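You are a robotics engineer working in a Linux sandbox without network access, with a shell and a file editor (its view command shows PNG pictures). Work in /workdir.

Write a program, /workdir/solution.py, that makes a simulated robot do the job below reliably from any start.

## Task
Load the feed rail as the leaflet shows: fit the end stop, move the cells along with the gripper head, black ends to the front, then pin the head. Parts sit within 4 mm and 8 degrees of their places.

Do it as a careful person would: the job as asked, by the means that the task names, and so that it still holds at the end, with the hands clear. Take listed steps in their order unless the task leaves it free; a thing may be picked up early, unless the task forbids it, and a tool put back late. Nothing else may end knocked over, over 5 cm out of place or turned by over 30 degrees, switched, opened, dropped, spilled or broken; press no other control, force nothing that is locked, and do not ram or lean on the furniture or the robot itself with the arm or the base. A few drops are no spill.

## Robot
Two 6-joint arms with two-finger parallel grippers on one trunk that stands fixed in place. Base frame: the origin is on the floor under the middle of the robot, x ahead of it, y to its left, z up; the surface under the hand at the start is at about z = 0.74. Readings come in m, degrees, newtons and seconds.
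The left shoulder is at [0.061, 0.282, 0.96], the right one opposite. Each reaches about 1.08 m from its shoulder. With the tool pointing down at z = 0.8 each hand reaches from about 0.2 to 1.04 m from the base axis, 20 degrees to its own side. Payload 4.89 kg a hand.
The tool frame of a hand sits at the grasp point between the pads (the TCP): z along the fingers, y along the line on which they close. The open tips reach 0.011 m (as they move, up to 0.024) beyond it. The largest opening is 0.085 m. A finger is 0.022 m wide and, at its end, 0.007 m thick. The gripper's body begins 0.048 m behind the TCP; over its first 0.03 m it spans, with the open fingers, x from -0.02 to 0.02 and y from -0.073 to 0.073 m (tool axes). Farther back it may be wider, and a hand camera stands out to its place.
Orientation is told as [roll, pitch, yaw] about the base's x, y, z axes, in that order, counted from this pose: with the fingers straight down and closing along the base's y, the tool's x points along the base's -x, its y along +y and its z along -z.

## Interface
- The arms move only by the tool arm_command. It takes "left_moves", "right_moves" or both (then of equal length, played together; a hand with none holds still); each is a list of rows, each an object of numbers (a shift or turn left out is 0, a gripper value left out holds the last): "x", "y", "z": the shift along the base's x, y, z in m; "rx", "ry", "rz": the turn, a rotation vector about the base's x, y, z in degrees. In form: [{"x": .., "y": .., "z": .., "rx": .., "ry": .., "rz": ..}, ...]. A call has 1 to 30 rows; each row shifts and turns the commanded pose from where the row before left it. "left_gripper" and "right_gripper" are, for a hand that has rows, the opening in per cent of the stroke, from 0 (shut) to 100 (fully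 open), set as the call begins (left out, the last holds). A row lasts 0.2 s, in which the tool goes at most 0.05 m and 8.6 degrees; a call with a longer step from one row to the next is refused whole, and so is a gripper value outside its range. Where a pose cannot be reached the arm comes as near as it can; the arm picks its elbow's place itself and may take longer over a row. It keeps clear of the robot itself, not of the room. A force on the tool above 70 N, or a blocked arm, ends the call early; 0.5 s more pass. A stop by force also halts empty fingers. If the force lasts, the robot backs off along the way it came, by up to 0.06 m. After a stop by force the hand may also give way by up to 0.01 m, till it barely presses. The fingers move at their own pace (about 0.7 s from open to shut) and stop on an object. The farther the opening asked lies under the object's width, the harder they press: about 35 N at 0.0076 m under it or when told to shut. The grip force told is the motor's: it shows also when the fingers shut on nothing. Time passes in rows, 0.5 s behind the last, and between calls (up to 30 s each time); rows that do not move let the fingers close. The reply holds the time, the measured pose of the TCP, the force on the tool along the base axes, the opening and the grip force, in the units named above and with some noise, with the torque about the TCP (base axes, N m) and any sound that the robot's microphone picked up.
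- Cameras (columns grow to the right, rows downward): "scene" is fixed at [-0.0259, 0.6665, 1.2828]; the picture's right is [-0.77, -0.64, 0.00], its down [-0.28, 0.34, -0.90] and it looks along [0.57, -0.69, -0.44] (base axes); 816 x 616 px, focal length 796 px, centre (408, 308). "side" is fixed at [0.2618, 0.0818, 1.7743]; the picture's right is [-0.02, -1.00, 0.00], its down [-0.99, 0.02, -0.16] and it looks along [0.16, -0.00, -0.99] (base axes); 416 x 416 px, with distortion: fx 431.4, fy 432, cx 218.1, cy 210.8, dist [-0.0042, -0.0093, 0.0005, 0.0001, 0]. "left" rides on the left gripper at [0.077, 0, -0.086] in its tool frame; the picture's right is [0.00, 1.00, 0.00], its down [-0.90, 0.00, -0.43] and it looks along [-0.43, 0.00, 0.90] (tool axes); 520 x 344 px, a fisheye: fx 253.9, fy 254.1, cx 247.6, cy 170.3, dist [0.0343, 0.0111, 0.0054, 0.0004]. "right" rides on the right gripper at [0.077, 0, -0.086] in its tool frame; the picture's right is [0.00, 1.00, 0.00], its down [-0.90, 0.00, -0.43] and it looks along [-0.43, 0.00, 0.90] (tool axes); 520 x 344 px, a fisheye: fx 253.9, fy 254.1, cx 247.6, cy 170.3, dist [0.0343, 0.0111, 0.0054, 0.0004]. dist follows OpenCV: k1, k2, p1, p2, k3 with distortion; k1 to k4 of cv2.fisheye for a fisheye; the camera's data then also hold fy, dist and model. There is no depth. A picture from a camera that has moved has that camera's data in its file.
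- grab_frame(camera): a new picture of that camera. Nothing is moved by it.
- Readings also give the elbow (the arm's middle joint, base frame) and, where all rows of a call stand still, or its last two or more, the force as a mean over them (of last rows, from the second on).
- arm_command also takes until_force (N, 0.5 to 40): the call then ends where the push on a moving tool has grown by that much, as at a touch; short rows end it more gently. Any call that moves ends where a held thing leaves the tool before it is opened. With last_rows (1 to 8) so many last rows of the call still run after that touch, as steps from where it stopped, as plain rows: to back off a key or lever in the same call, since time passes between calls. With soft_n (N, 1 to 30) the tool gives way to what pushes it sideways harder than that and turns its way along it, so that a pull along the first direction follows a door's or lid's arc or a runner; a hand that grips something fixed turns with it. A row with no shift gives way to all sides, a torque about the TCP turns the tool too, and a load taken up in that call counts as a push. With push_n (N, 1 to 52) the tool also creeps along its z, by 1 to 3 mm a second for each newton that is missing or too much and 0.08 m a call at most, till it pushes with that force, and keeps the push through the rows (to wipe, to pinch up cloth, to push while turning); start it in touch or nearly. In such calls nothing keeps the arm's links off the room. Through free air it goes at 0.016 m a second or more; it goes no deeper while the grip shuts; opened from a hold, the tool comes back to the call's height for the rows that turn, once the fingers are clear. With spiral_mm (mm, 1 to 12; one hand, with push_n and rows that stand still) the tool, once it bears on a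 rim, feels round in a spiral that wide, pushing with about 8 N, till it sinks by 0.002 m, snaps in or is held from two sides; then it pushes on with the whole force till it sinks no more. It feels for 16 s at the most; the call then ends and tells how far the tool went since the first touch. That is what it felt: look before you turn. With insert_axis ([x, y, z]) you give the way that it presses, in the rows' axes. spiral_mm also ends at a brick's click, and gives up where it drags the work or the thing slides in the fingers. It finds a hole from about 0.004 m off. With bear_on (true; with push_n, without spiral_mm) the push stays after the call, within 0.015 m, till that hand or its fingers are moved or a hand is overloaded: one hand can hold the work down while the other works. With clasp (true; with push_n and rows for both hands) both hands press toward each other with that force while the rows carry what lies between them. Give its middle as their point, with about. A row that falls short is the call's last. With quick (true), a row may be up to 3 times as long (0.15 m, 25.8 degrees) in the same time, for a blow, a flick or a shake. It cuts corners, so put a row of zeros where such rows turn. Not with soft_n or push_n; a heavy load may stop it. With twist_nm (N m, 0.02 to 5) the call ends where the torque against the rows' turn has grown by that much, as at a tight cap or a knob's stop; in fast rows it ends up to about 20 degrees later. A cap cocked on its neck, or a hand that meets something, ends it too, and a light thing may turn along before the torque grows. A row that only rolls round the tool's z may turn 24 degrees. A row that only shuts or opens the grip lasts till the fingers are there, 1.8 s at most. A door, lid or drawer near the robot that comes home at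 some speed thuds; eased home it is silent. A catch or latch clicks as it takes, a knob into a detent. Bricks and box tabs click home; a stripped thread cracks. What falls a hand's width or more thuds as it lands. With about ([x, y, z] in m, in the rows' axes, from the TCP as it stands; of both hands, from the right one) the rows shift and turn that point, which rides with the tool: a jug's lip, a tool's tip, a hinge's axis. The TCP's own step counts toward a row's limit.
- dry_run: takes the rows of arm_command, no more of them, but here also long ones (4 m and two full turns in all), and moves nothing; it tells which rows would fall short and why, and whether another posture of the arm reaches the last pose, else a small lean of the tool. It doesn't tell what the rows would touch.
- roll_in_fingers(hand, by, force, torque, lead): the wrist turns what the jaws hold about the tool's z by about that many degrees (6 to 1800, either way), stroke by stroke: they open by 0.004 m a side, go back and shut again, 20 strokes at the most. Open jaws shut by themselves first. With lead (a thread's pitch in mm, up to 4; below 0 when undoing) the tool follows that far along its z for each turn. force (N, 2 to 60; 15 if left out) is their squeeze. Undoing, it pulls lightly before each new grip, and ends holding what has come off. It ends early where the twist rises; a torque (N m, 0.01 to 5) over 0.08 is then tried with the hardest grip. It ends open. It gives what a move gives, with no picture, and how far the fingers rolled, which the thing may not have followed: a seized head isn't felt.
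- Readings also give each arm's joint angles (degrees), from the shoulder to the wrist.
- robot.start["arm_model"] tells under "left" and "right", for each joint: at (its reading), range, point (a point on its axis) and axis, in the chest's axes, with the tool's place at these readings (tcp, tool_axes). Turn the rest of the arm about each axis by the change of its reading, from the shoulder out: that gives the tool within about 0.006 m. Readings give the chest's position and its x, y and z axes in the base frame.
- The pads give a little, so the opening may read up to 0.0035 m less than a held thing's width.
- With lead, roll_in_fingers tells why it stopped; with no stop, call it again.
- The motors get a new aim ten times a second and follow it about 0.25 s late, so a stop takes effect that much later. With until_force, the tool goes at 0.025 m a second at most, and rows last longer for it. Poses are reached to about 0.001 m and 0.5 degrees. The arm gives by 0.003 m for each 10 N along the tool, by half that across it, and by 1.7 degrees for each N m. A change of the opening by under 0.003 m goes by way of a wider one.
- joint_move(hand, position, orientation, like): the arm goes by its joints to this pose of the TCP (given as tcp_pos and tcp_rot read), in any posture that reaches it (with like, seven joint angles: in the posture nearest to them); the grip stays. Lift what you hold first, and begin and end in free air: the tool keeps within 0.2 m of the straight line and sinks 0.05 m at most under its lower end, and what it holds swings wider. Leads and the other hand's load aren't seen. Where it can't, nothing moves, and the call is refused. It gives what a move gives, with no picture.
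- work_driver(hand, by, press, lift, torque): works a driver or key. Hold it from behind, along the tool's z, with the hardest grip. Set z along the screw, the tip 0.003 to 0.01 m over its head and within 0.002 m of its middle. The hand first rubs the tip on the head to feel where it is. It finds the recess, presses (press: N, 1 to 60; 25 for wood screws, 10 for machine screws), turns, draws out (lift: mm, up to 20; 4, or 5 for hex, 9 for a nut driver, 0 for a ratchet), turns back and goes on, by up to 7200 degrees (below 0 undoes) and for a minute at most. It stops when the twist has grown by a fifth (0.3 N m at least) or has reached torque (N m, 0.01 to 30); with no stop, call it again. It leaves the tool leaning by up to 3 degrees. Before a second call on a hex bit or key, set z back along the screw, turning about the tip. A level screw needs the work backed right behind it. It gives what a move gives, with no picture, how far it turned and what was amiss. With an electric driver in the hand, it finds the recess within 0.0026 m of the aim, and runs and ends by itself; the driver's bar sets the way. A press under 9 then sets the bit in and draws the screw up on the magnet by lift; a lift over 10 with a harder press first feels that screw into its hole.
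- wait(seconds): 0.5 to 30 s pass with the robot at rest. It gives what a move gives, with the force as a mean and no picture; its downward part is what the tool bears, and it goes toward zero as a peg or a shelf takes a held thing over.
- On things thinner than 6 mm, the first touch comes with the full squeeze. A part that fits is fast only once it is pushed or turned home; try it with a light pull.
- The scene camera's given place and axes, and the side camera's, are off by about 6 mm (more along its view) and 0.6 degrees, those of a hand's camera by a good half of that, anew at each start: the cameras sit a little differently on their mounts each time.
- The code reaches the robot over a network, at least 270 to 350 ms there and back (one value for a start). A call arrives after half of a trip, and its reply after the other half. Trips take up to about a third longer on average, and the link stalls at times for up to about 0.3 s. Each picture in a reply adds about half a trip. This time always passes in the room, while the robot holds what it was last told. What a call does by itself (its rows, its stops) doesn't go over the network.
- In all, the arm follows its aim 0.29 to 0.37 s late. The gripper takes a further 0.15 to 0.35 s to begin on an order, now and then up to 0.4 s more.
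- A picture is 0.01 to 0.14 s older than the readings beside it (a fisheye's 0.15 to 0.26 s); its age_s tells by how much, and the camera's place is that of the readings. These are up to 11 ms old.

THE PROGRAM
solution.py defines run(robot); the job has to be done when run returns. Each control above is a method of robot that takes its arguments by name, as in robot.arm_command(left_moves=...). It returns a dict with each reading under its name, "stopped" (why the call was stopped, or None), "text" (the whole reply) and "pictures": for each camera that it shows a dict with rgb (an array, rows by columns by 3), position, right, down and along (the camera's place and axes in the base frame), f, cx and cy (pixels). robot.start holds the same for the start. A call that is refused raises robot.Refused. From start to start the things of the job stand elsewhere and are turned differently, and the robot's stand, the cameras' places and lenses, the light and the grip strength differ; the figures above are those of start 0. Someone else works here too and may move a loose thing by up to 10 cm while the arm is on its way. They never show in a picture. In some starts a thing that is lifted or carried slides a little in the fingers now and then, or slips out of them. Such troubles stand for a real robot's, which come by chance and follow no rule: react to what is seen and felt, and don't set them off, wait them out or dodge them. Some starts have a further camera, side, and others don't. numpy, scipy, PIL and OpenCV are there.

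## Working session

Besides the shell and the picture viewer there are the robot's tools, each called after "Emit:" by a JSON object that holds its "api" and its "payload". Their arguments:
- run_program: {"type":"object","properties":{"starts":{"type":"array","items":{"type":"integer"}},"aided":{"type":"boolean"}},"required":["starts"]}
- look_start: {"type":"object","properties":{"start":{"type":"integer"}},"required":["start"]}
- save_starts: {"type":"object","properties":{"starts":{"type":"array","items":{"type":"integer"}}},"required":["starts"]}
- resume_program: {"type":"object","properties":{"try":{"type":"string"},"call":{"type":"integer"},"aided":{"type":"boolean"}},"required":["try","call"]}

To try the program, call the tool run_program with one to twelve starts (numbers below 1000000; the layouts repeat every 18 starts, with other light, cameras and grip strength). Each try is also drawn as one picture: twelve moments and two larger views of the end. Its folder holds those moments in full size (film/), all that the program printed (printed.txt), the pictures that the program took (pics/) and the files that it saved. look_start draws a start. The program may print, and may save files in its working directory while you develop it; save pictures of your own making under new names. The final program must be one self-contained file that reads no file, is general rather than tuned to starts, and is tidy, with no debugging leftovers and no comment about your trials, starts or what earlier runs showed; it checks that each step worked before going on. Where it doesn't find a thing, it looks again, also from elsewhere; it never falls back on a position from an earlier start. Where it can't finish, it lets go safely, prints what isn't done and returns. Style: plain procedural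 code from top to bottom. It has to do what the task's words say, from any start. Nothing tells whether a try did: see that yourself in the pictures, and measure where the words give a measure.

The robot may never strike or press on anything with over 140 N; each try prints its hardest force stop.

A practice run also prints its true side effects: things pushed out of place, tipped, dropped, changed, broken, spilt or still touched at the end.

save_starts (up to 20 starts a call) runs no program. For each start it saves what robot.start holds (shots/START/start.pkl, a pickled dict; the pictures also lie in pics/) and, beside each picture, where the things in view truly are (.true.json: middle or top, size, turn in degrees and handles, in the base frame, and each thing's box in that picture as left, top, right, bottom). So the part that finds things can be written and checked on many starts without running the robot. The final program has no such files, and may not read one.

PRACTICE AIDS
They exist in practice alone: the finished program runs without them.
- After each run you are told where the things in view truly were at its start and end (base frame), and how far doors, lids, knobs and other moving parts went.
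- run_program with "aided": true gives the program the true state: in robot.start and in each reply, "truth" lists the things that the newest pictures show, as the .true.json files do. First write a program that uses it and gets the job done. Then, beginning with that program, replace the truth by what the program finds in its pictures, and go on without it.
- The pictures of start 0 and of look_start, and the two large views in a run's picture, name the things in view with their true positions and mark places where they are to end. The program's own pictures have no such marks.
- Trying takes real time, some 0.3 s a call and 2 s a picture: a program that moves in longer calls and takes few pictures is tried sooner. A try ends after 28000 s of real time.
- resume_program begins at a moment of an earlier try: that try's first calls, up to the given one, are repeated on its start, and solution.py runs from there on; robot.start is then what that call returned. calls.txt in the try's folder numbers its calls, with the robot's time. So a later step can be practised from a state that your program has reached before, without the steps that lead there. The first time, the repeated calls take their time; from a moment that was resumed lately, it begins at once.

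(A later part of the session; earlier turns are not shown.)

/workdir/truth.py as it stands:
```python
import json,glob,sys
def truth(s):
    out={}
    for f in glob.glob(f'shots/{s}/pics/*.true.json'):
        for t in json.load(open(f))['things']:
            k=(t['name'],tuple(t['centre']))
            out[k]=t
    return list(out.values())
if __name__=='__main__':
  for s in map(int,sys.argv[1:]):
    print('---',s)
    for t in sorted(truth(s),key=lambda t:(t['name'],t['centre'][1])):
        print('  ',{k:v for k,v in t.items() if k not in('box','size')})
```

```bash
cd /workdir; ls runs/002_start0 runs/002_start0/pics | head -100; head -c 2500 runs/002_start0/printed.txt; cat runs/002_start0/calls.txt | head -20
```

```text
runs/002_start0:
calls.txt
film
film.png
leaf0.pkl
leaf1.pkl
leaf2.pkl
leaf3.pkl
leaf4.pkl
leaf5.pkl
leaf6.pkl
leaf7.pkl
leaf8.pkl
leaf9.pkl
pics
printed.txt
rail0.pkl
rail1.pkl
rail2.pkl
rail3.pkl
rail4.pkl
rail5.pkl
rail6.pkl
rail7.pkl
solution.py

runs/002_start0/pics:
000_left.json
000_left.png
000_right.json
000_right.png
000_scene.json
000_scene.png
000_side.json
000_side.png
005_right.json
005_right.png
008_right.json
008_right.png
012_right.json
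012_right.png
015_right.json
015_right.png
019_right.json
019_right.png
023_right.json
023_right.png
026_right.json
026_right.png
030_right.json
030_right.png
034_right.json
034_right.png
038_right.json
038_right.png
043_right.json
043_right.png
047_right.json
047_right.png
050_right.json
050_right.png
054_right.json
054_right.png
057_right.json
057_right.png
061_right.json
061_right.png
064_right.json
064_right.png
068_right.json
068_right.png
time: 2.0
left_tcp_pos: [0.5002, 0.4503, 1.0989]
left_tcp_rot: [-0.2, 0.0, 0.0]
left_wrist_force: [0.3, 0.5, -0.5]
left_wrist_torque: [0.0, 0.02, -0.02]
left_finger_gap: 0.0853
left_grasp_force: 0.0
left_joint angles: [-21.7, -9.4, 0.0, 105.0, 95.6, 89.8, -21.7]
left_elbow: [-0.0016, 0.3861, 1.3776]
right_tcp_pos: [0.5433, -0.1368, 1.0896]
right_tcp_rot: [0.1, 0.0, 0.0]
right_wrist_force: [-0.7, 0.6, -0.4]
right_wrist_torque: [0.01, -0.01, 0.02]
right_finger_gap: 0.0851
right_grasp_force: 0.0
right_joint angles: [16.5, 7.4, 0.0, 89.9, 97.4, 89.9, 16.5]
right_elbow: [0.1094, -0.3969, 1.382]
left joints allow a turn about the tool's z of: [150.0, -190.0]
chest position: [-0.0, -0.0001, 0.9602]
chest axes: [[1.0, 0.0001, 0.0], [-0.0001, 1.0, 0.0], [0.0, 0.0, 1.0]]
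[] ['stopped', 'text', 'time', 'left_tcp_pos', 'left_tcp_rot', 'left_wrist_force', 'left_wrist_torque', 'left_finger_gap', 'left_grasp_force', 'left_joint angles', 'left_elbow', 'right_tcp_pos', 'right_tcp_rot', 'right_wrist_force', 'right_wrist_torque', 'right_finger_gap', 'right_grasp_force', 'right_joint angles', 'right_elbow', "left joints allow a turn about the tool's z of", 'chest position', 'chest axes', 'truth', 'pictures']
[0.67461691 0.00168712 1.03451582]
[0.79259766 0.1801158  1.02261582]
[0.81338883 0.08230104 1.02261582]
[ 0.83418    -0.01551372  1.02261582]
[ 0.85497117 -0.11332848  1.02261582]
[ 0.79263595 -0.07546122  0.94971582]
[0.77184478 0.02235354 0.94971582]
[0.74689537 0.13973126 0.94971582]
[0.6926582  0.10775598 0.91881582]
[ 0.73424053 -0.08787354  0.91881582]
[{'name': 'trial cell', 'centre': [0.35, 0.179, 0.756], 'size': [0.021, 0.021, 0.07], 'yaw': -80.0, 'tilt': 90, 'foot_top_z': [0.745, 0.766]}, {'name': 'trial cell', 'centre': [0.371, 0.054, 0.756], 'size': [0.021, 0.021, 0.07], 'yaw': -80.0, 'tilt': 90, 'foot_top_z': [0.745, 0.766]}, {'name': 'trial cell', 'centre': [0.385, -0.028, 0.756], 'size': [0.021, 0.021, 0.07], 'yaw': -80.0, 'tilt': 90, 'foot_top_z': [0.745, 0.766]}, {'name': 'round lot divider', 'centre': [0.357, 0.137, 0.756], 'size': [0.021, 0.021, 0.07], 'yaw': -80.0, 'tilt': 90, 'foot_top_z': [0.745, 0.766]}, {'name': 'trial cell', 'centre': [0.343, 0.22, 0.756], 'size': [0.021, 0.021, 0.07], 'yaw': -80.0, 'tilt': 90, 'foot_top_z': [0.745, 0.766]}, {'name': 'trial cell', 'centre': [0.364, 0.096, 0.756], 'size': [0.021, 0.021, 0.07], 'yaw': -80.0, 'tilt': 90, 'foot_top_z': [0.745, 0.766]}, {'name': 'trial cell', 'centre': [0.378, 0.013, 0.756], 'size': [1 2.0 s arm_command
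2 4.0 s arm_command
3 5.3 s wait
4 5.7 s grab_frame
5 8.1 s arm_command
6 9.6 s wait
7 10.0 s grab_frame
8 11.9 s arm_command
9 13.3 s wait
10 13.7 s grab_frame
11 15.5 s arm_command
12 17.0 s wait
13 17.4 s grab_frame
14 19.2 s arm_command
15 20.7 s wait
16 21.1 s grab_frame
17 22.9 s arm_command
18 24.4 s wait
19 24.8 s grab_frame
20 26.6 s arm_command
```

```bash
cd /workdir; cat > dev/vis.py <<'E'
import pickle,cv2,numpy as np,json
def load(f):
    if f.endswith('.pkl'): return pickle.load(open(f,'rb'))['pic']
    p=json.load(open(f.replace('.png','.json')))
    p={k:(np.array(v) if isinstance(v,list) else v) for k,v in p.items()}
    p['rgb']=cv2.imread(f)[:,:,::-1].copy()
    return p
def project(pic,P):
    d=np.asarray(P,float)-pic['position']
    x,y,z=d@pic['right'],d@pic['down'],d@pic['along']
    if pic.get('model')=='fisheye':
        r=np.hypot(x,y)+1e-12; t=np.arctan2(r,z); k=pic['dist']
        s=t*(1+k[0]*t**2+k[1]*t**4+k[2]*t**6+k[3]*t**8)/r
    else: s=1/z
    return np.stack([pic['cx']+pic['f']*x*s,pic['cy']+pic.get('fy',pic['f'])*y*s],-1)
def ray(pic,uv):
    uv=np.asarray(uv,float)
    a=(uv[...,0]-pic['cx'])/pic['f']; b=(uv[...,1]-pic['cy'])/pic.get('fy',pic['f'])
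    if pic.get('model')=='fisheye':
        td=np.hypot(a,b)+1e-12; t=td.copy(); k=pic['dist']
        for _ in range(10): t=td/(1+k[0]*t**2+k[1]*t**4+k[2]*t**6+k[3]*t**8)
        a,b,c=a/td*np.sin(t),b/td*np.sin(t),np.cos(t)
    else: c=np.ones_like(a)
    d=a[...,None]*pic['right']+b[...,None]*pic['down']+c[...,None]*pic['along']
    return d/np.linalg.norm(d,axis=-1,keepdims=True)
def plane(pic,o,u,v,w,h,res):
    a,b=np.meshgrid((np.arange(int(w/res))+.5)*res-w/2,(np.arange(int(h/res))+.5)*res-h/2)
    P=np.array(o)+a[...,None]*np.array(u)+b[...,None]*np.array(v)
    m=project(pic,P).astype(np.float32)
    return cv2.remap(pic['rgb'],m[...,0],m[...,1],cv2.INTER_CUBIC)
def tri(obs):
    A=np.zeros((3,3));b=np.zeros(3)
    for pic,uv in obs:
        d=ray(pic,uv); M=np.eye(3)-np.outer(d,d); A+=M; b+=M@pic['position']
    P=np.linalg.solve(A,b)
    return P,[np.round(project(p,P)-uv,1) for p,uv in obs]
def save(name,im,gamma=1):
    im=(255*(im/255.)**gamma).astype(np.uint8)
    cv2.imwrite('/workdir/v/'+name+'.png',im[:,:,::-1] if im.ndim==3 else im)
def sheet(ims,n):
    ims=list(ims)
    while len(ims)%n: ims.append(np.zeros_like(ims[0]))
    return np.vstack([np.hstack(ims[i:i+n]) for i in range(0,len(ims),n)])
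E
cd dev; python3 -c "
from vis import *
R='../runs/002_start0/'
f=lambda n:cv2.resize(load(R+n+'.pkl')['rgb'][::-1,::-1][90:,60:-60],None,fx=2.2,fy=2.2,interpolation=cv2.INTER_CUBIC)
save('a',sheet([f(f'leaf{i}') for i in (1,2,3,4)],2))
save('b',sheet([f(f'leaf{i}') for i in (5,6,7,8,9,0)],2))
"
```

```text
(no output)
```

View /workdir/v/a.png

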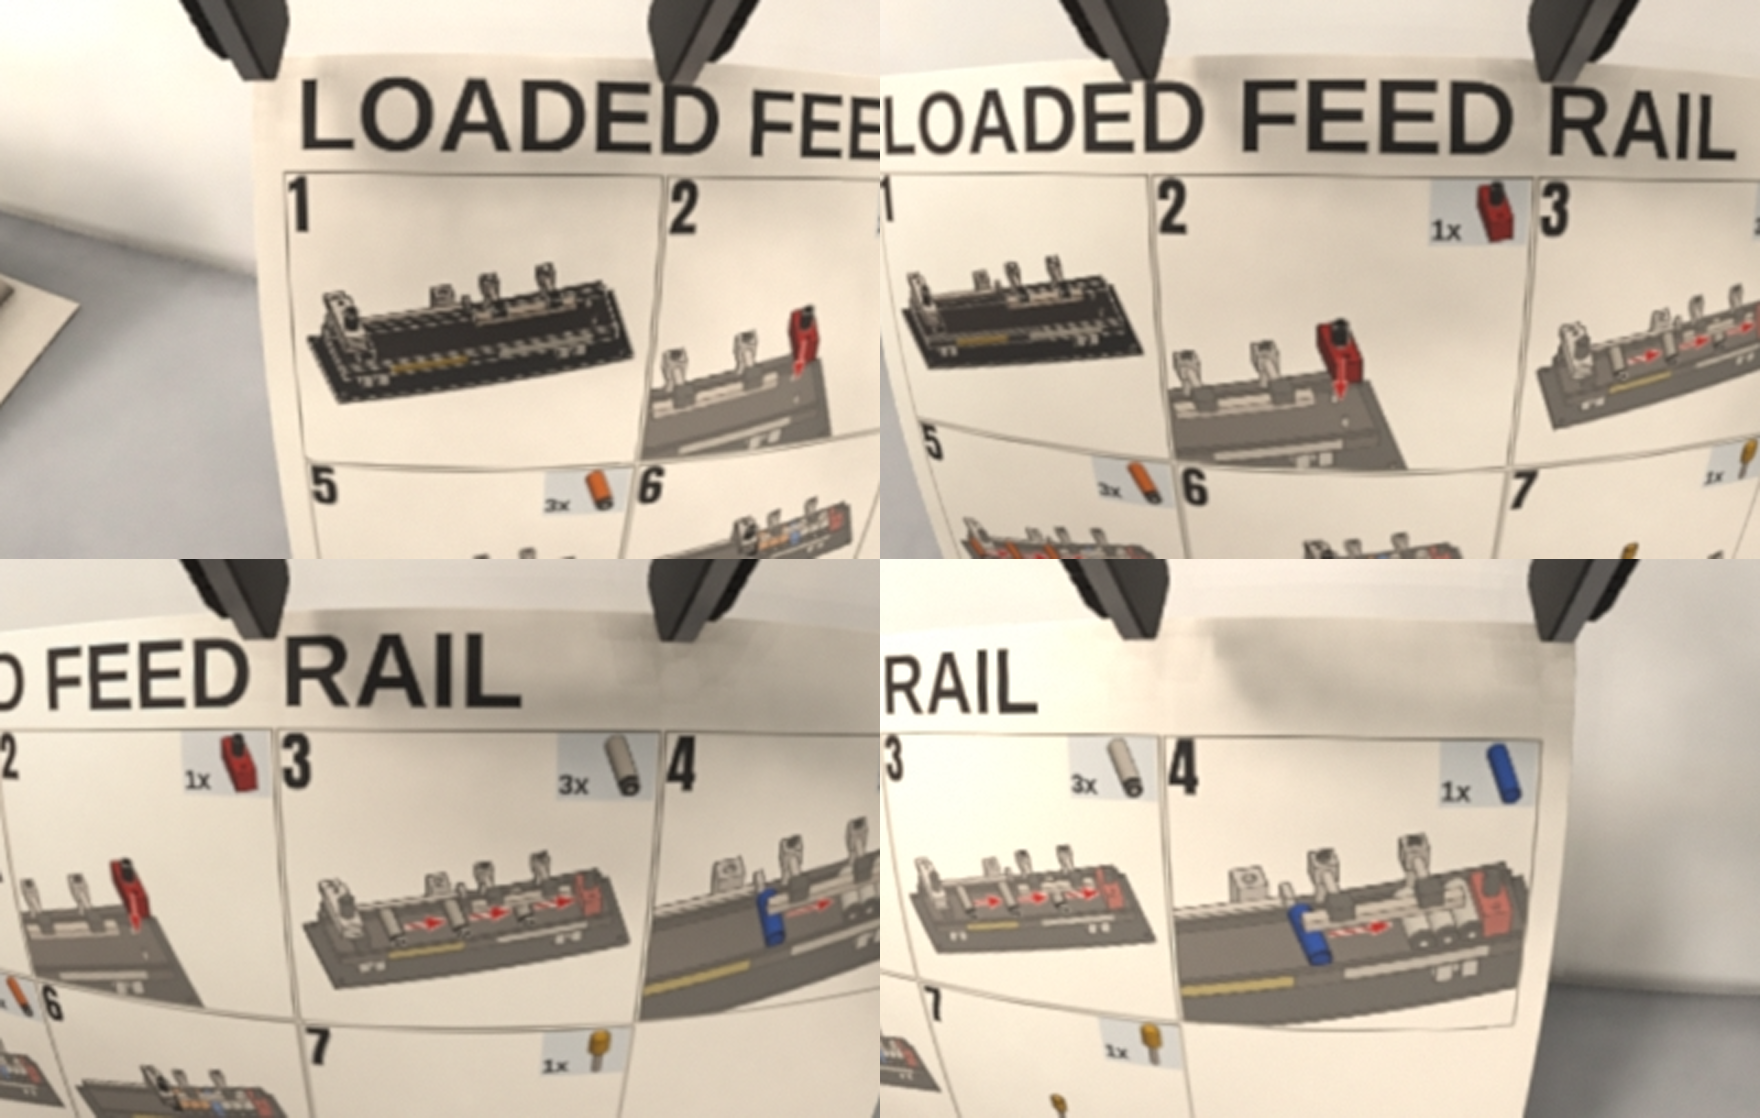

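View /workdir/v/b.png

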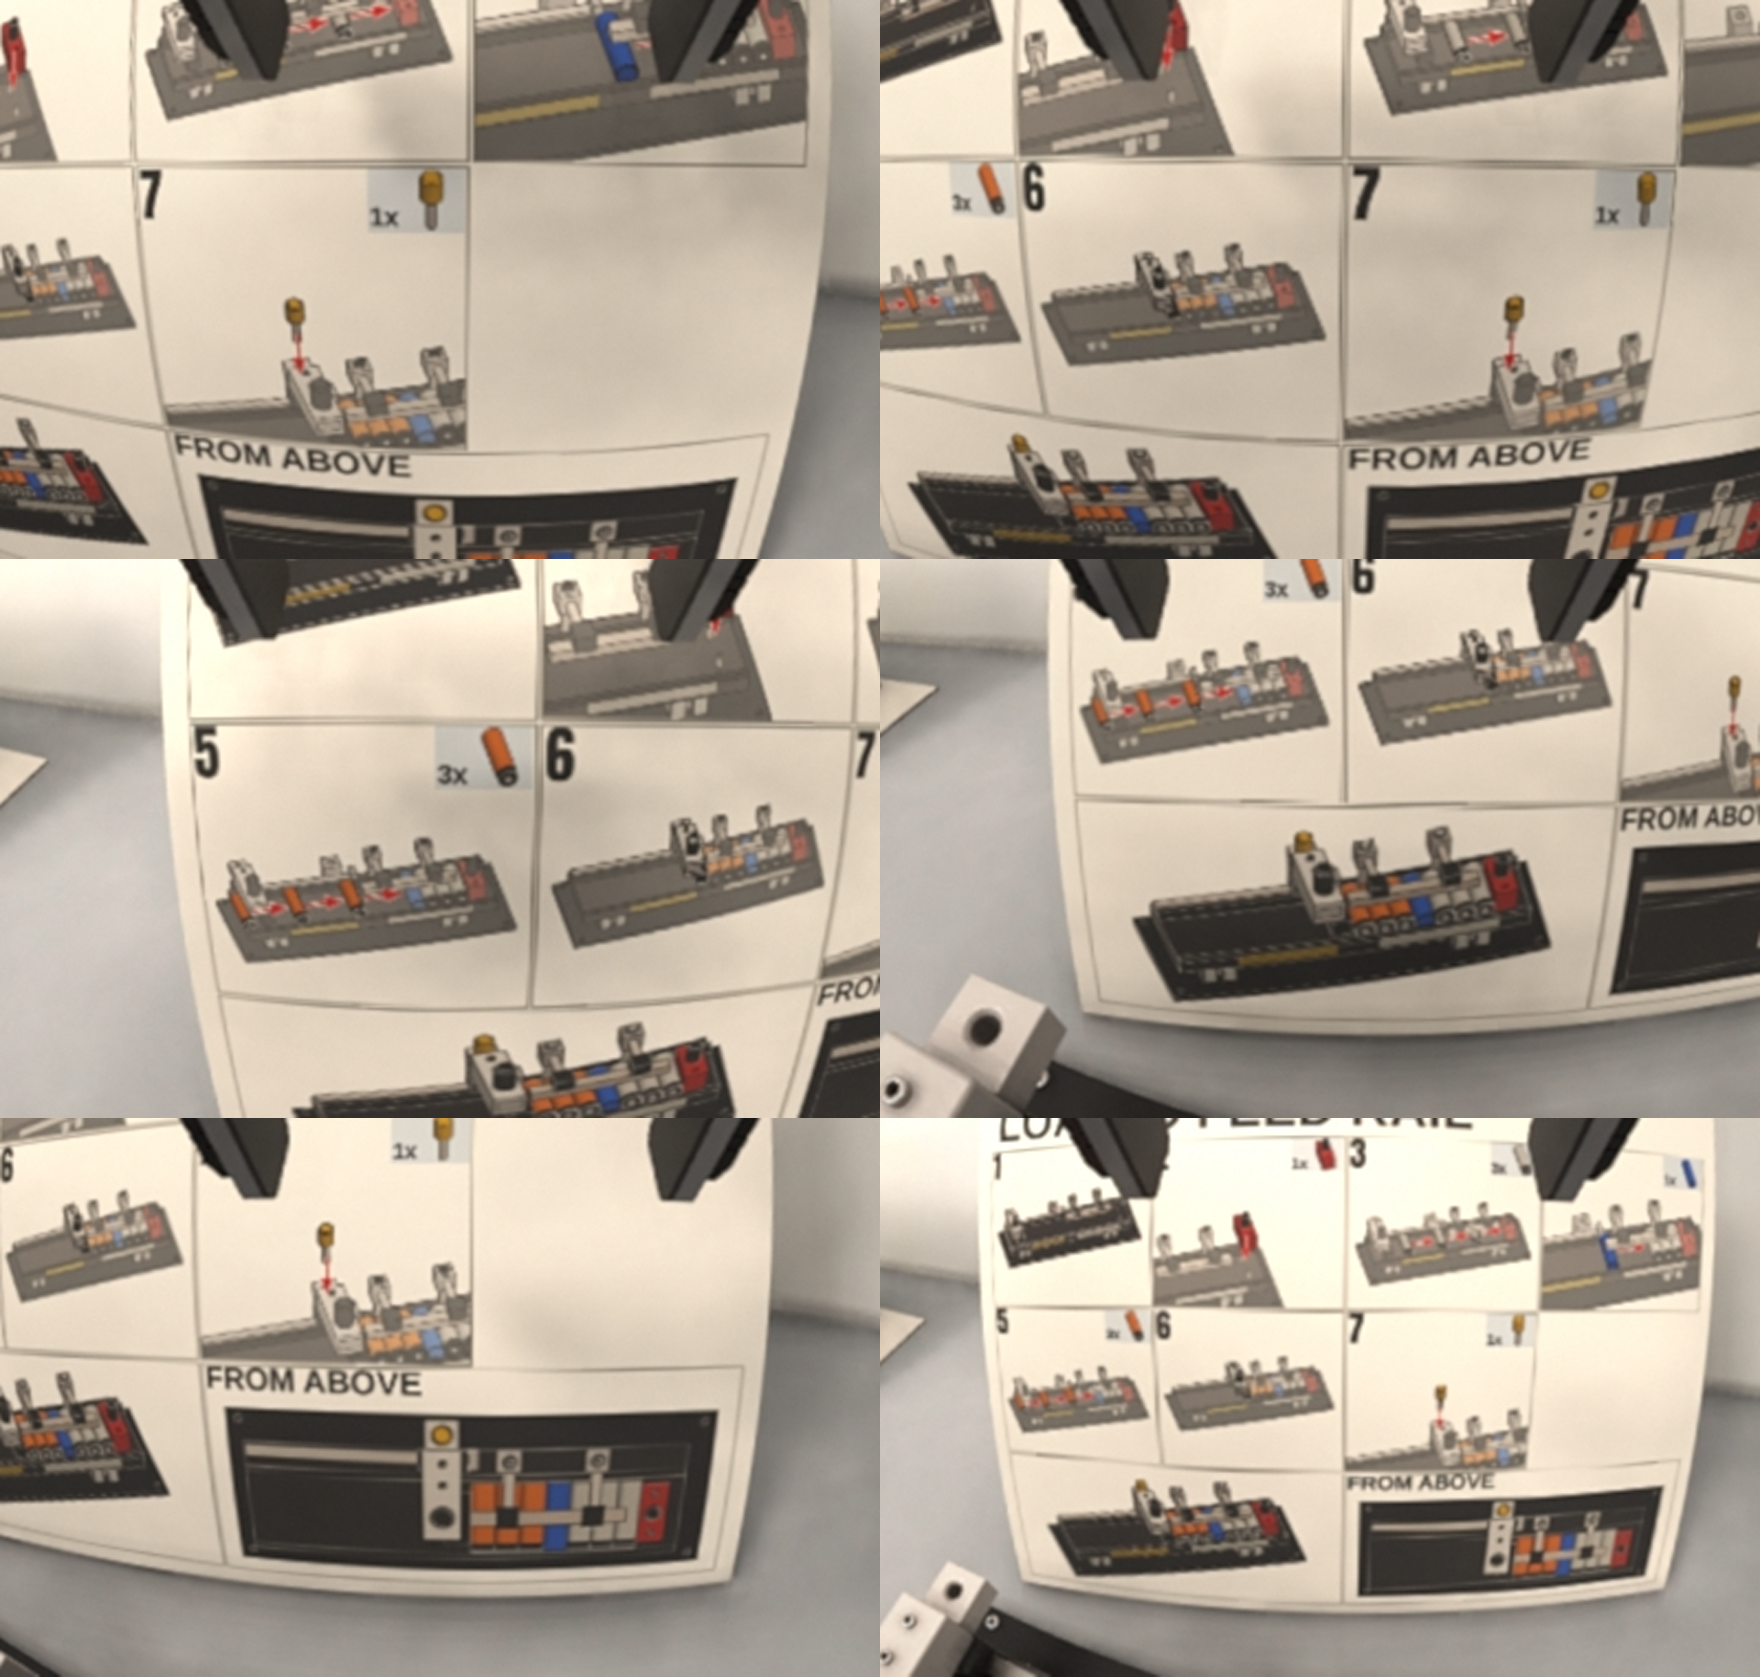

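```bash
cd /workdir/dev; python3 -c "
from vis import *
R='../runs/002_start0/'
f=lambda n:cv2.resize(load(R+n+'.pkl')['rgb'][::-1,::-1],None,fx=1.7,fy=1.7,interpolation=cv2.INTER_CUBIC)
save('a',sheet([f(f'rail{i}') for i in (0,1,3,5,6,7)],2),0.7)
"
```

```text
(no output)
```

View /workdir/v/a.png

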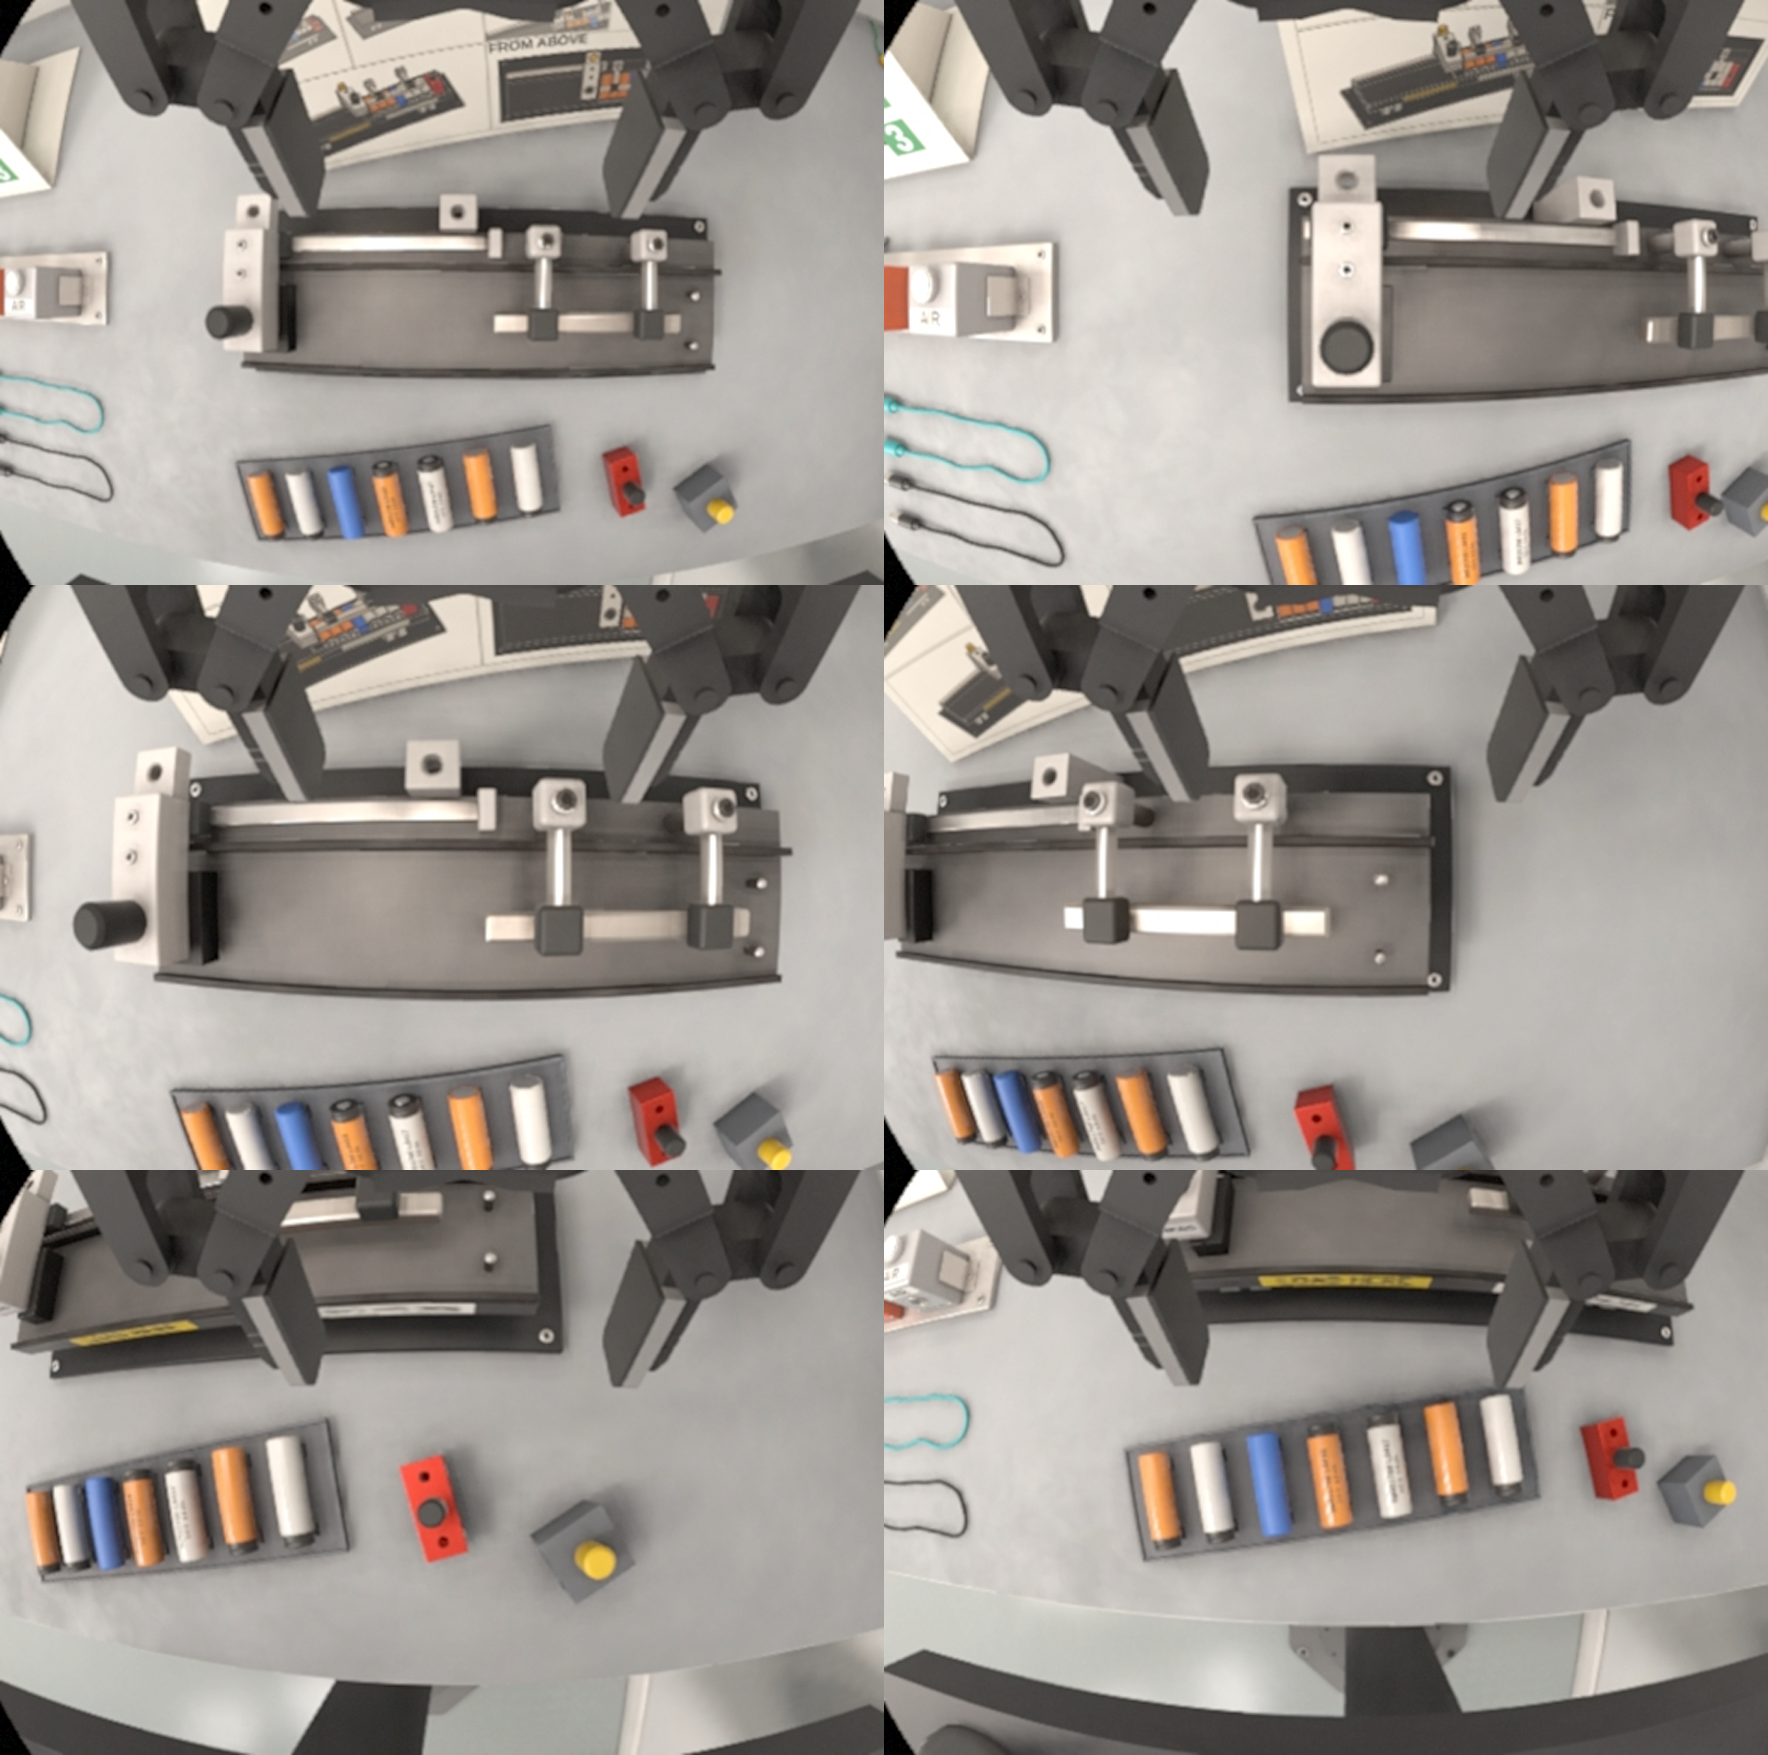

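View /workdir/runs/002_start0/film.png

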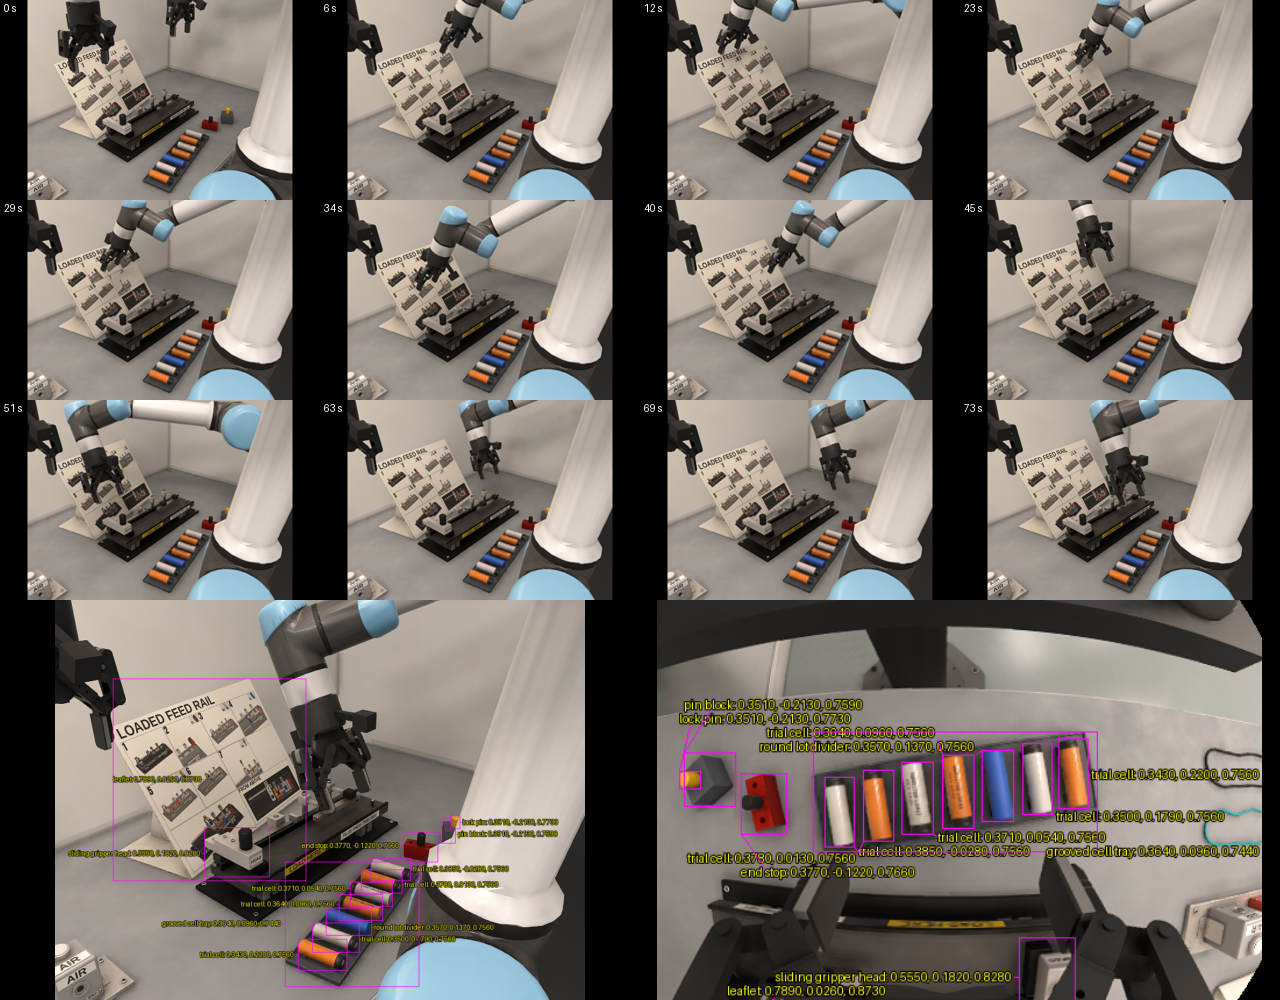

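```bash
cd /workdir; python3 - <<'E'
from truth import truth
import numpy as np
for s in range(18):
    T=truth(s); D={t['name']:t for t in T}
    H=np.array(D['sliding gripper head']['centre'])
    f=lambda n:(np.round(np.array(D[n]['centre'])-H,3)[:2].tolist(),D[n]['yaw']) if n in D else None
    print(s,H,D['sliding gripper head']['axis'],D['sliding gripper head']['now'],'stop',f('end stop'),'pin',f('lock pin'),D['lock pin']['centre'][2],'blk',f('pin block'),'div',f('round lot divider'),'leaf',f('leaflet'))
E
```

```text
0 [0.555 0.182 0.828] [0.0, -1.0, 0.0] 0.0 stop ([-0.178, -0.304], -74.0) pin ([-0.204, -0.395], -57.0) 0.773 blk ([-0.204, -0.395], -57.0) div ([-0.198, -0.045], -80.0) leaf ([0.234, -0.156], -78.0)
1 [0.605 0.182 0.828] [0.0, -1.0, 0.0] 0.0 stop ([-0.162, -0.331], -93.0) pin ([-0.164, -0.389], -109.0) 0.773 blk ([-0.164, -0.389], -109.0) div ([-0.185, -0.083], -97.0) leaf ([0.256, -0.157], -94.0)
2 [0.505 0.182 0.828] [0.0, -1.0, 0.0] 0.0 stop ([-0.202, -0.262], -74.0) pin ([-0.103, -0.419], -24.0) 0.766 blk ([-0.156, -0.39], -90.0) div ([-0.159, -0.012], -90.0) leaf ([0.221, -0.122], -91.0)
3 [0.505 0.182 0.828] [0.0, -1.0, 0.0] 0.0 stop ([-0.135, -0.316], -81.0) pin ([-0.138, -0.412], -116.0) 0.773 blk ([-0.138, -0.412], -116.0) div ([-0.174, -0.056], -104.0) leaf ([0.2, -0.06], -81.0)
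4 [0.605 0.182 0.828] [0.0, -1.0, 0.0] 0.0 stop ([-0.048, -0.423], -80.0) pin ([-0.162, -0.4], -118.0) 0.773 blk ([-0.162, -0.4], -118.0) div ([-0.199, -0.056], -89.0) leaf ([0.232, -0.266], -82.0)
5 [0.555 0.132 0.828] [0.0, -1.0, 0.0] 0.0 stop ([-0.154, -0.266], -96.0) pin ([-0.234, -0.337], 164.0) 0.766 blk ([-0.156, -0.39], -90.0) div ([-0.179, -0.029], -85.0) leaf ([0.194, -0.272], -92.0)
6 [0.555 0.132 0.828] [0.0, -1.0, 0.0] 0.0 stop ([-0.235, -0.263], -69.0) pin ([-0.139, -0.405], -85.0) 0.773 blk ([-0.139, -0.405], -85.0) div ([-0.139, -0.058], -90.0) leaf ([0.238, -0.133], -88.0)
7 [0.605 0.182 0.828] [0.0, -1.0, 0.0] 0.0 stop ([-0.171, -0.282], -50.0) pin ([-0.111, -0.315], 29.0) 0.766 blk ([-0.156, -0.39], -90.0) div ([-0.158, -0.024], -96.0) leaf ([0.22, -0.082], -84.0)
8 [0.505 0.182 0.828] [0.0, -1.0, 0.0] 0.0 stop ([-0.167, -0.341], -99.0) pin ([-0.12, -0.452], -79.0) 0.773 blk ([-0.12, -0.452], -79.0) div ([-0.168, -0.075], -90.0) leaf ([0.228, -0.053], -93.0)
9 [0.555 0.182 0.828] [0.0, -1.0, 0.0] 0.0 stop ([-0.168, -0.318], 157.0) pin ([-0.11, -0.417], -58.0) 0.773 blk ([-0.11, -0.417], -58.0) div ([-0.19, -0.065], -85.0) leaf ([0.249, -0.264], -95.0)
10 [0.505 0.182 0.828] [0.0, -1.0, 0.0] 0.0 stop ([-0.193, -0.248], -84.0) pin ([-0.106, -0.461], -107.0) 0.773 blk ([-0.106, -0.461], -107.0) div ([-0.155, -0.007], -98.0) leaf ([0.222, -0.075], -75.0)
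11 [0.605 0.182 0.828] [0.0, -1.0, 0.0] 0.0 stop ([-0.169, -0.342], -76.0) pin ([-0.151, -0.419], -72.0) 0.773 blk ([-0.151, -0.419], -72.0) div ([-0.175, -0.064], -94.0) leaf ([0.235, -0.211], -84.0)
12 [0.555 0.082 0.828] [0.0, -1.0, 0.0] 0.0 stop ([-0.159, -0.314], -179.0) pin ([-0.249, -0.311], -125.0) 0.773 blk None div ([-0.207, -0.059], -75.0) leaf ([0.222, -0.13], -87.0)
13 [0.555 0.182 0.828] [0.0, -1.0, 0.0] 0.0 stop ([-0.161, -0.358], -111.0) pin ([-0.127, -0.45], -58.0) 0.773 blk ([-0.127, -0.45], -58.0) div ([-0.164, -0.075], -85.0) leaf ([0.215, -0.162], -85.0)
14 [0.505 0.182 0.828] [0.0, -1.0, 0.0] 0.0 stop ([-0.162, -0.278], -94.0) pin ([-0.023, -0.439], -53.0) 0.773 blk ([-0.023, -0.439], -53.0) div ([-0.151, -0.003], -97.0) leaf ([0.264, -0.151], -87.0)
15 [0.555 0.132 0.828] [0.0, -1.0, 0.0] 0.0 stop ([-0.181, -0.295], -108.0) pin ([-0.224, -0.381], -123.0) 0.773 blk ([-0.224, -0.381], -123.0) div ([-0.162, -0.009], -108.0) leaf ([0.22, -0.196], -100.0)
16 [0.805 0.182 0.828] [0.0, -1.0, 0.0] 0.0 stop ([-0.177, -0.35], -80.0) pin ([-0.056, -0.467], -60.0) 0.773 blk ([-0.056, -0.467], -60.0) div ([-0.176, -0.064], -105.0) leaf None
17 [0.605 0.182 0.828] [0.0, -1.0, 0.0] 0.0 stop ([-0.09, -0.415], -114.0) pin ([-0.219, -0.375], -100.0) 0.773 blk ([-0.219, -0.375], -100.0) div ([-0.212, -0.082], -84.0) leaf ([0.276, -0.244], -91.0)
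```

```bash
cd /workdir/dev; cat >> vis.py <<'E'
def top(pic,c,w,h,res=0.0003,grid=0.01):
    im=plane(pic,c,[0,-1,0],[-1,0,0],w,h,res).copy()
    im=(255*(im/255.)**0.7).astype(np.uint8)
    if grid:
        for y in np.arange(np.ceil((c[1]-w/2)/grid),(c[1]+w/2)/grid):
            u=int(round((c[1]+w/2-y*grid)/res-.5)); cv2.line(im,(u,0),(u,12),(255,0,0),1)
            if y%2==0: cv2.putText(im,'%d'%round(y*grid*1000),(u-12,24),0,0.38,(255,0,0),1)
        for x in np.arange(np.ceil((c[0]-h/2)/grid),(c[0]+h/2)/grid):
            v=int(round((c[0]+h/2-x*grid)/res-.5)); cv2.line(im,(0,v),(12,v),(255,0,0),1)
            if x%2==0: cv2.putText(im,'%d'%round(x*grid*1000),(14,v+4),0,0.38,(255,0,0),1)
    return im
E
python3 -c "
from vis import *
R='../runs/002_start0/'
P=[load(R+f'rail{i}.pkl') for i in range(8)]
def px(i,u,v,k):
    u=(u-884*(k%2)+.5)/1.7-.5; v=(v-585*(k//2)+.5)/1.7-.5
    return P[i],np.array([519-u,343-v])
print('lug',tri([px(0,253,211,0),px(1,1347,180,1),px(3,154,772,2)]))
print('post',tri([px(0,458,212,0),px(1,1597,198,1),px(3,432,764,2),px(5,1049,777,3)]))
print('pegB',tri([px(0,695,296,0),px(3,761,883,2),px(5,1381,879,3),px(6,488,1196,4)]))
print('pegF',tri([px(0,693,345,0),px(3,758,951,2),px(5,1379,957,3),px(6,490,1259,4)]))
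print('scrBR',tri([px(0,700,226,0),px(3,752,792,2),px(5,1435,778,3)]))
print('scrFR',tri([px(5,1434,979,3),px(6,546,1335,4),px(7,1666,1331,5)]))
print('scrBL',tri([px(1,1304,199,1),px(3,195,789,2),px(5,942,801,3)]))
print('hs1',tri([px(0,242,244,0),px(1,1347,226,1),px(3,132,816,2)]))
print('hs2',tri([px(0,241,273,0),px(1,1347,270,1),px(3,131,857,2)]))
print('knob',tri([px(0,220,322,0),px(1,1346,347,1),px(3,90,925,2)]))
print('bolt1',tri([px(0,547,239,0),px(1,1709,236,1),px(3,564,799,2),px(5,1092,801,3)]))
print('bolt2',tri([px(0,657,243,0),px(3,724,809,2),px(5,1257,793,3)]))
print('barL',tri([px(0,494,323,0),px(1,1649,330,1),px(3,486,929,2),px(5,1064,917,3)]))
print('barR',tri([px(0,681,323,0),px(3,750,921,2),px(5,1329,921,3)]))
print('wallF R',tri([px(0,714,367,0),px(3,781,977,2),px(5,1429,991,3)]))
print('wallB R',tri([px(0,721,271,0),px(3,792,851,2),px(5,1435,840,3)]))
print('pusher',tri([px(0,296,286,0),px(1,1392,287,1),px(3,218,872,2),px(5,935,870,3)]))
print('pin',tri([px(0,722,513,0),px(6,598,1562,4),px(7,1724,1493,5)]))
save('a',sheet([top(P[i],[0.56,0.025,0.79],0.42,0.16,0.00025) for i in (3,5)],1))
"
```

```text
lug (array([0.6141997 , 0.18387874, 0.82905552]), [array([ 0.4, -0.4]), array([-0.2,  0.9]), array([-0.4, -0.3])])
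post (array([0.6135682 , 0.03458665, 0.81302914]), [array([0.3, 0.1]), array([-0.1,  0.4]), array([-0.3, -0.2]), array([-0. , -0.4])])
pegB (array([ 0.55473001, -0.1527994 ,  0.8071821 ]), [array([0.2, 0.6]), array([-0.3,  0.1]), array([-0.4, -0.9]), array([ 0.4, -0.2])])
pegF (array([ 0.5152612 , -0.15273328,  0.8056965 ]), [array([0.2, 0.2]), array([0. , 0.4]), array([-1.2, -1. ]), array([0.9, 0.2])])
scrBR (array([ 0.62025793, -0.19271004,  0.75161177]), [array([0.4, 0.3]), array([-0.4, -0.2]), array([-0.1, -0.2])])
scrFR (array([ 0.49013723, -0.1929137 ,  0.74992172]), [array([-0.7, -0.6]), array([ 0.2, -0.1]), array([0.4, 0.5])])
scrBL (array([0.62260435, 0.21294779, 0.74801039]), [array([-0.1,  0.6]), array([ 0.1, -0. ]), array([-0.1, -0.5])])
hs1 (array([0.58847824, 0.18400907, 0.84376909]), [array([ 0.5, -0.4]), array([-0.3,  1. ]), array([-0.5, -0.4])])
hs2 (array([0.56825527, 0.18416053, 0.8434543 ]), [array([ 0.4, -0.5]), array([-0.2,  0.9]), array([-0.4, -0.1])])
knob (array([0.53655906, 0.18473952, 0.87134068]), [array([ 0.7, -0.2]), array([-0.4,  1.1]), array([-0.6, -0.6])])
bolt1 (array([ 0.58967693, -0.02156142,  0.84929861]), [array([ 0.7, -0.2]), array([-0.5,  1.1]), array([-0.4,  0. ]), array([-0.5, -1.1])])
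bolt2 (array([ 0.5895726 , -0.09859118,  0.84865425]), [array([0.3, 0.1]), array([-0.5,  1.3]), array([-0.1, -1.6])])
barL (array([0.53540549, 0.00958347, 0.82841761]), [array([-0.1, -0.1]), array([0.1, 0.4]), array([-0. ,  0.7]), array([ 0.1, -0.9])])
barR (array([ 0.53555025, -0.12749478,  0.82953859]), [array([0.3, 0.9]), array([-0.3,  0.1]), array([-0.2, -1.6])])
wallF R (array([ 0.49540758, -0.17928685,  0.7985093 ]), [array([-0. ,  0.4]), array([ 0.1, -0.2]), array([-0.1, -0.5])])
wallB R (array([ 0.57454635, -0.18045469,  0.80440901]), [array([-0. ,  0.1]), array([0. , 0.6]), array([ 0. , -0.9])])
pusher (array([0.56123088, 0.15944424, 0.79564685]), [array([-0.9,  0.4]), array([1.1, 0.9]), array([-0.8, -0.3]), array([ 1. , -0.9])])
pin (array([ 0.35246038, -0.21251167,  0.79189496]), [array([-0.6,  0.2]), array([ 0.6, -0.9]), array([0.4, 0.3])])
```

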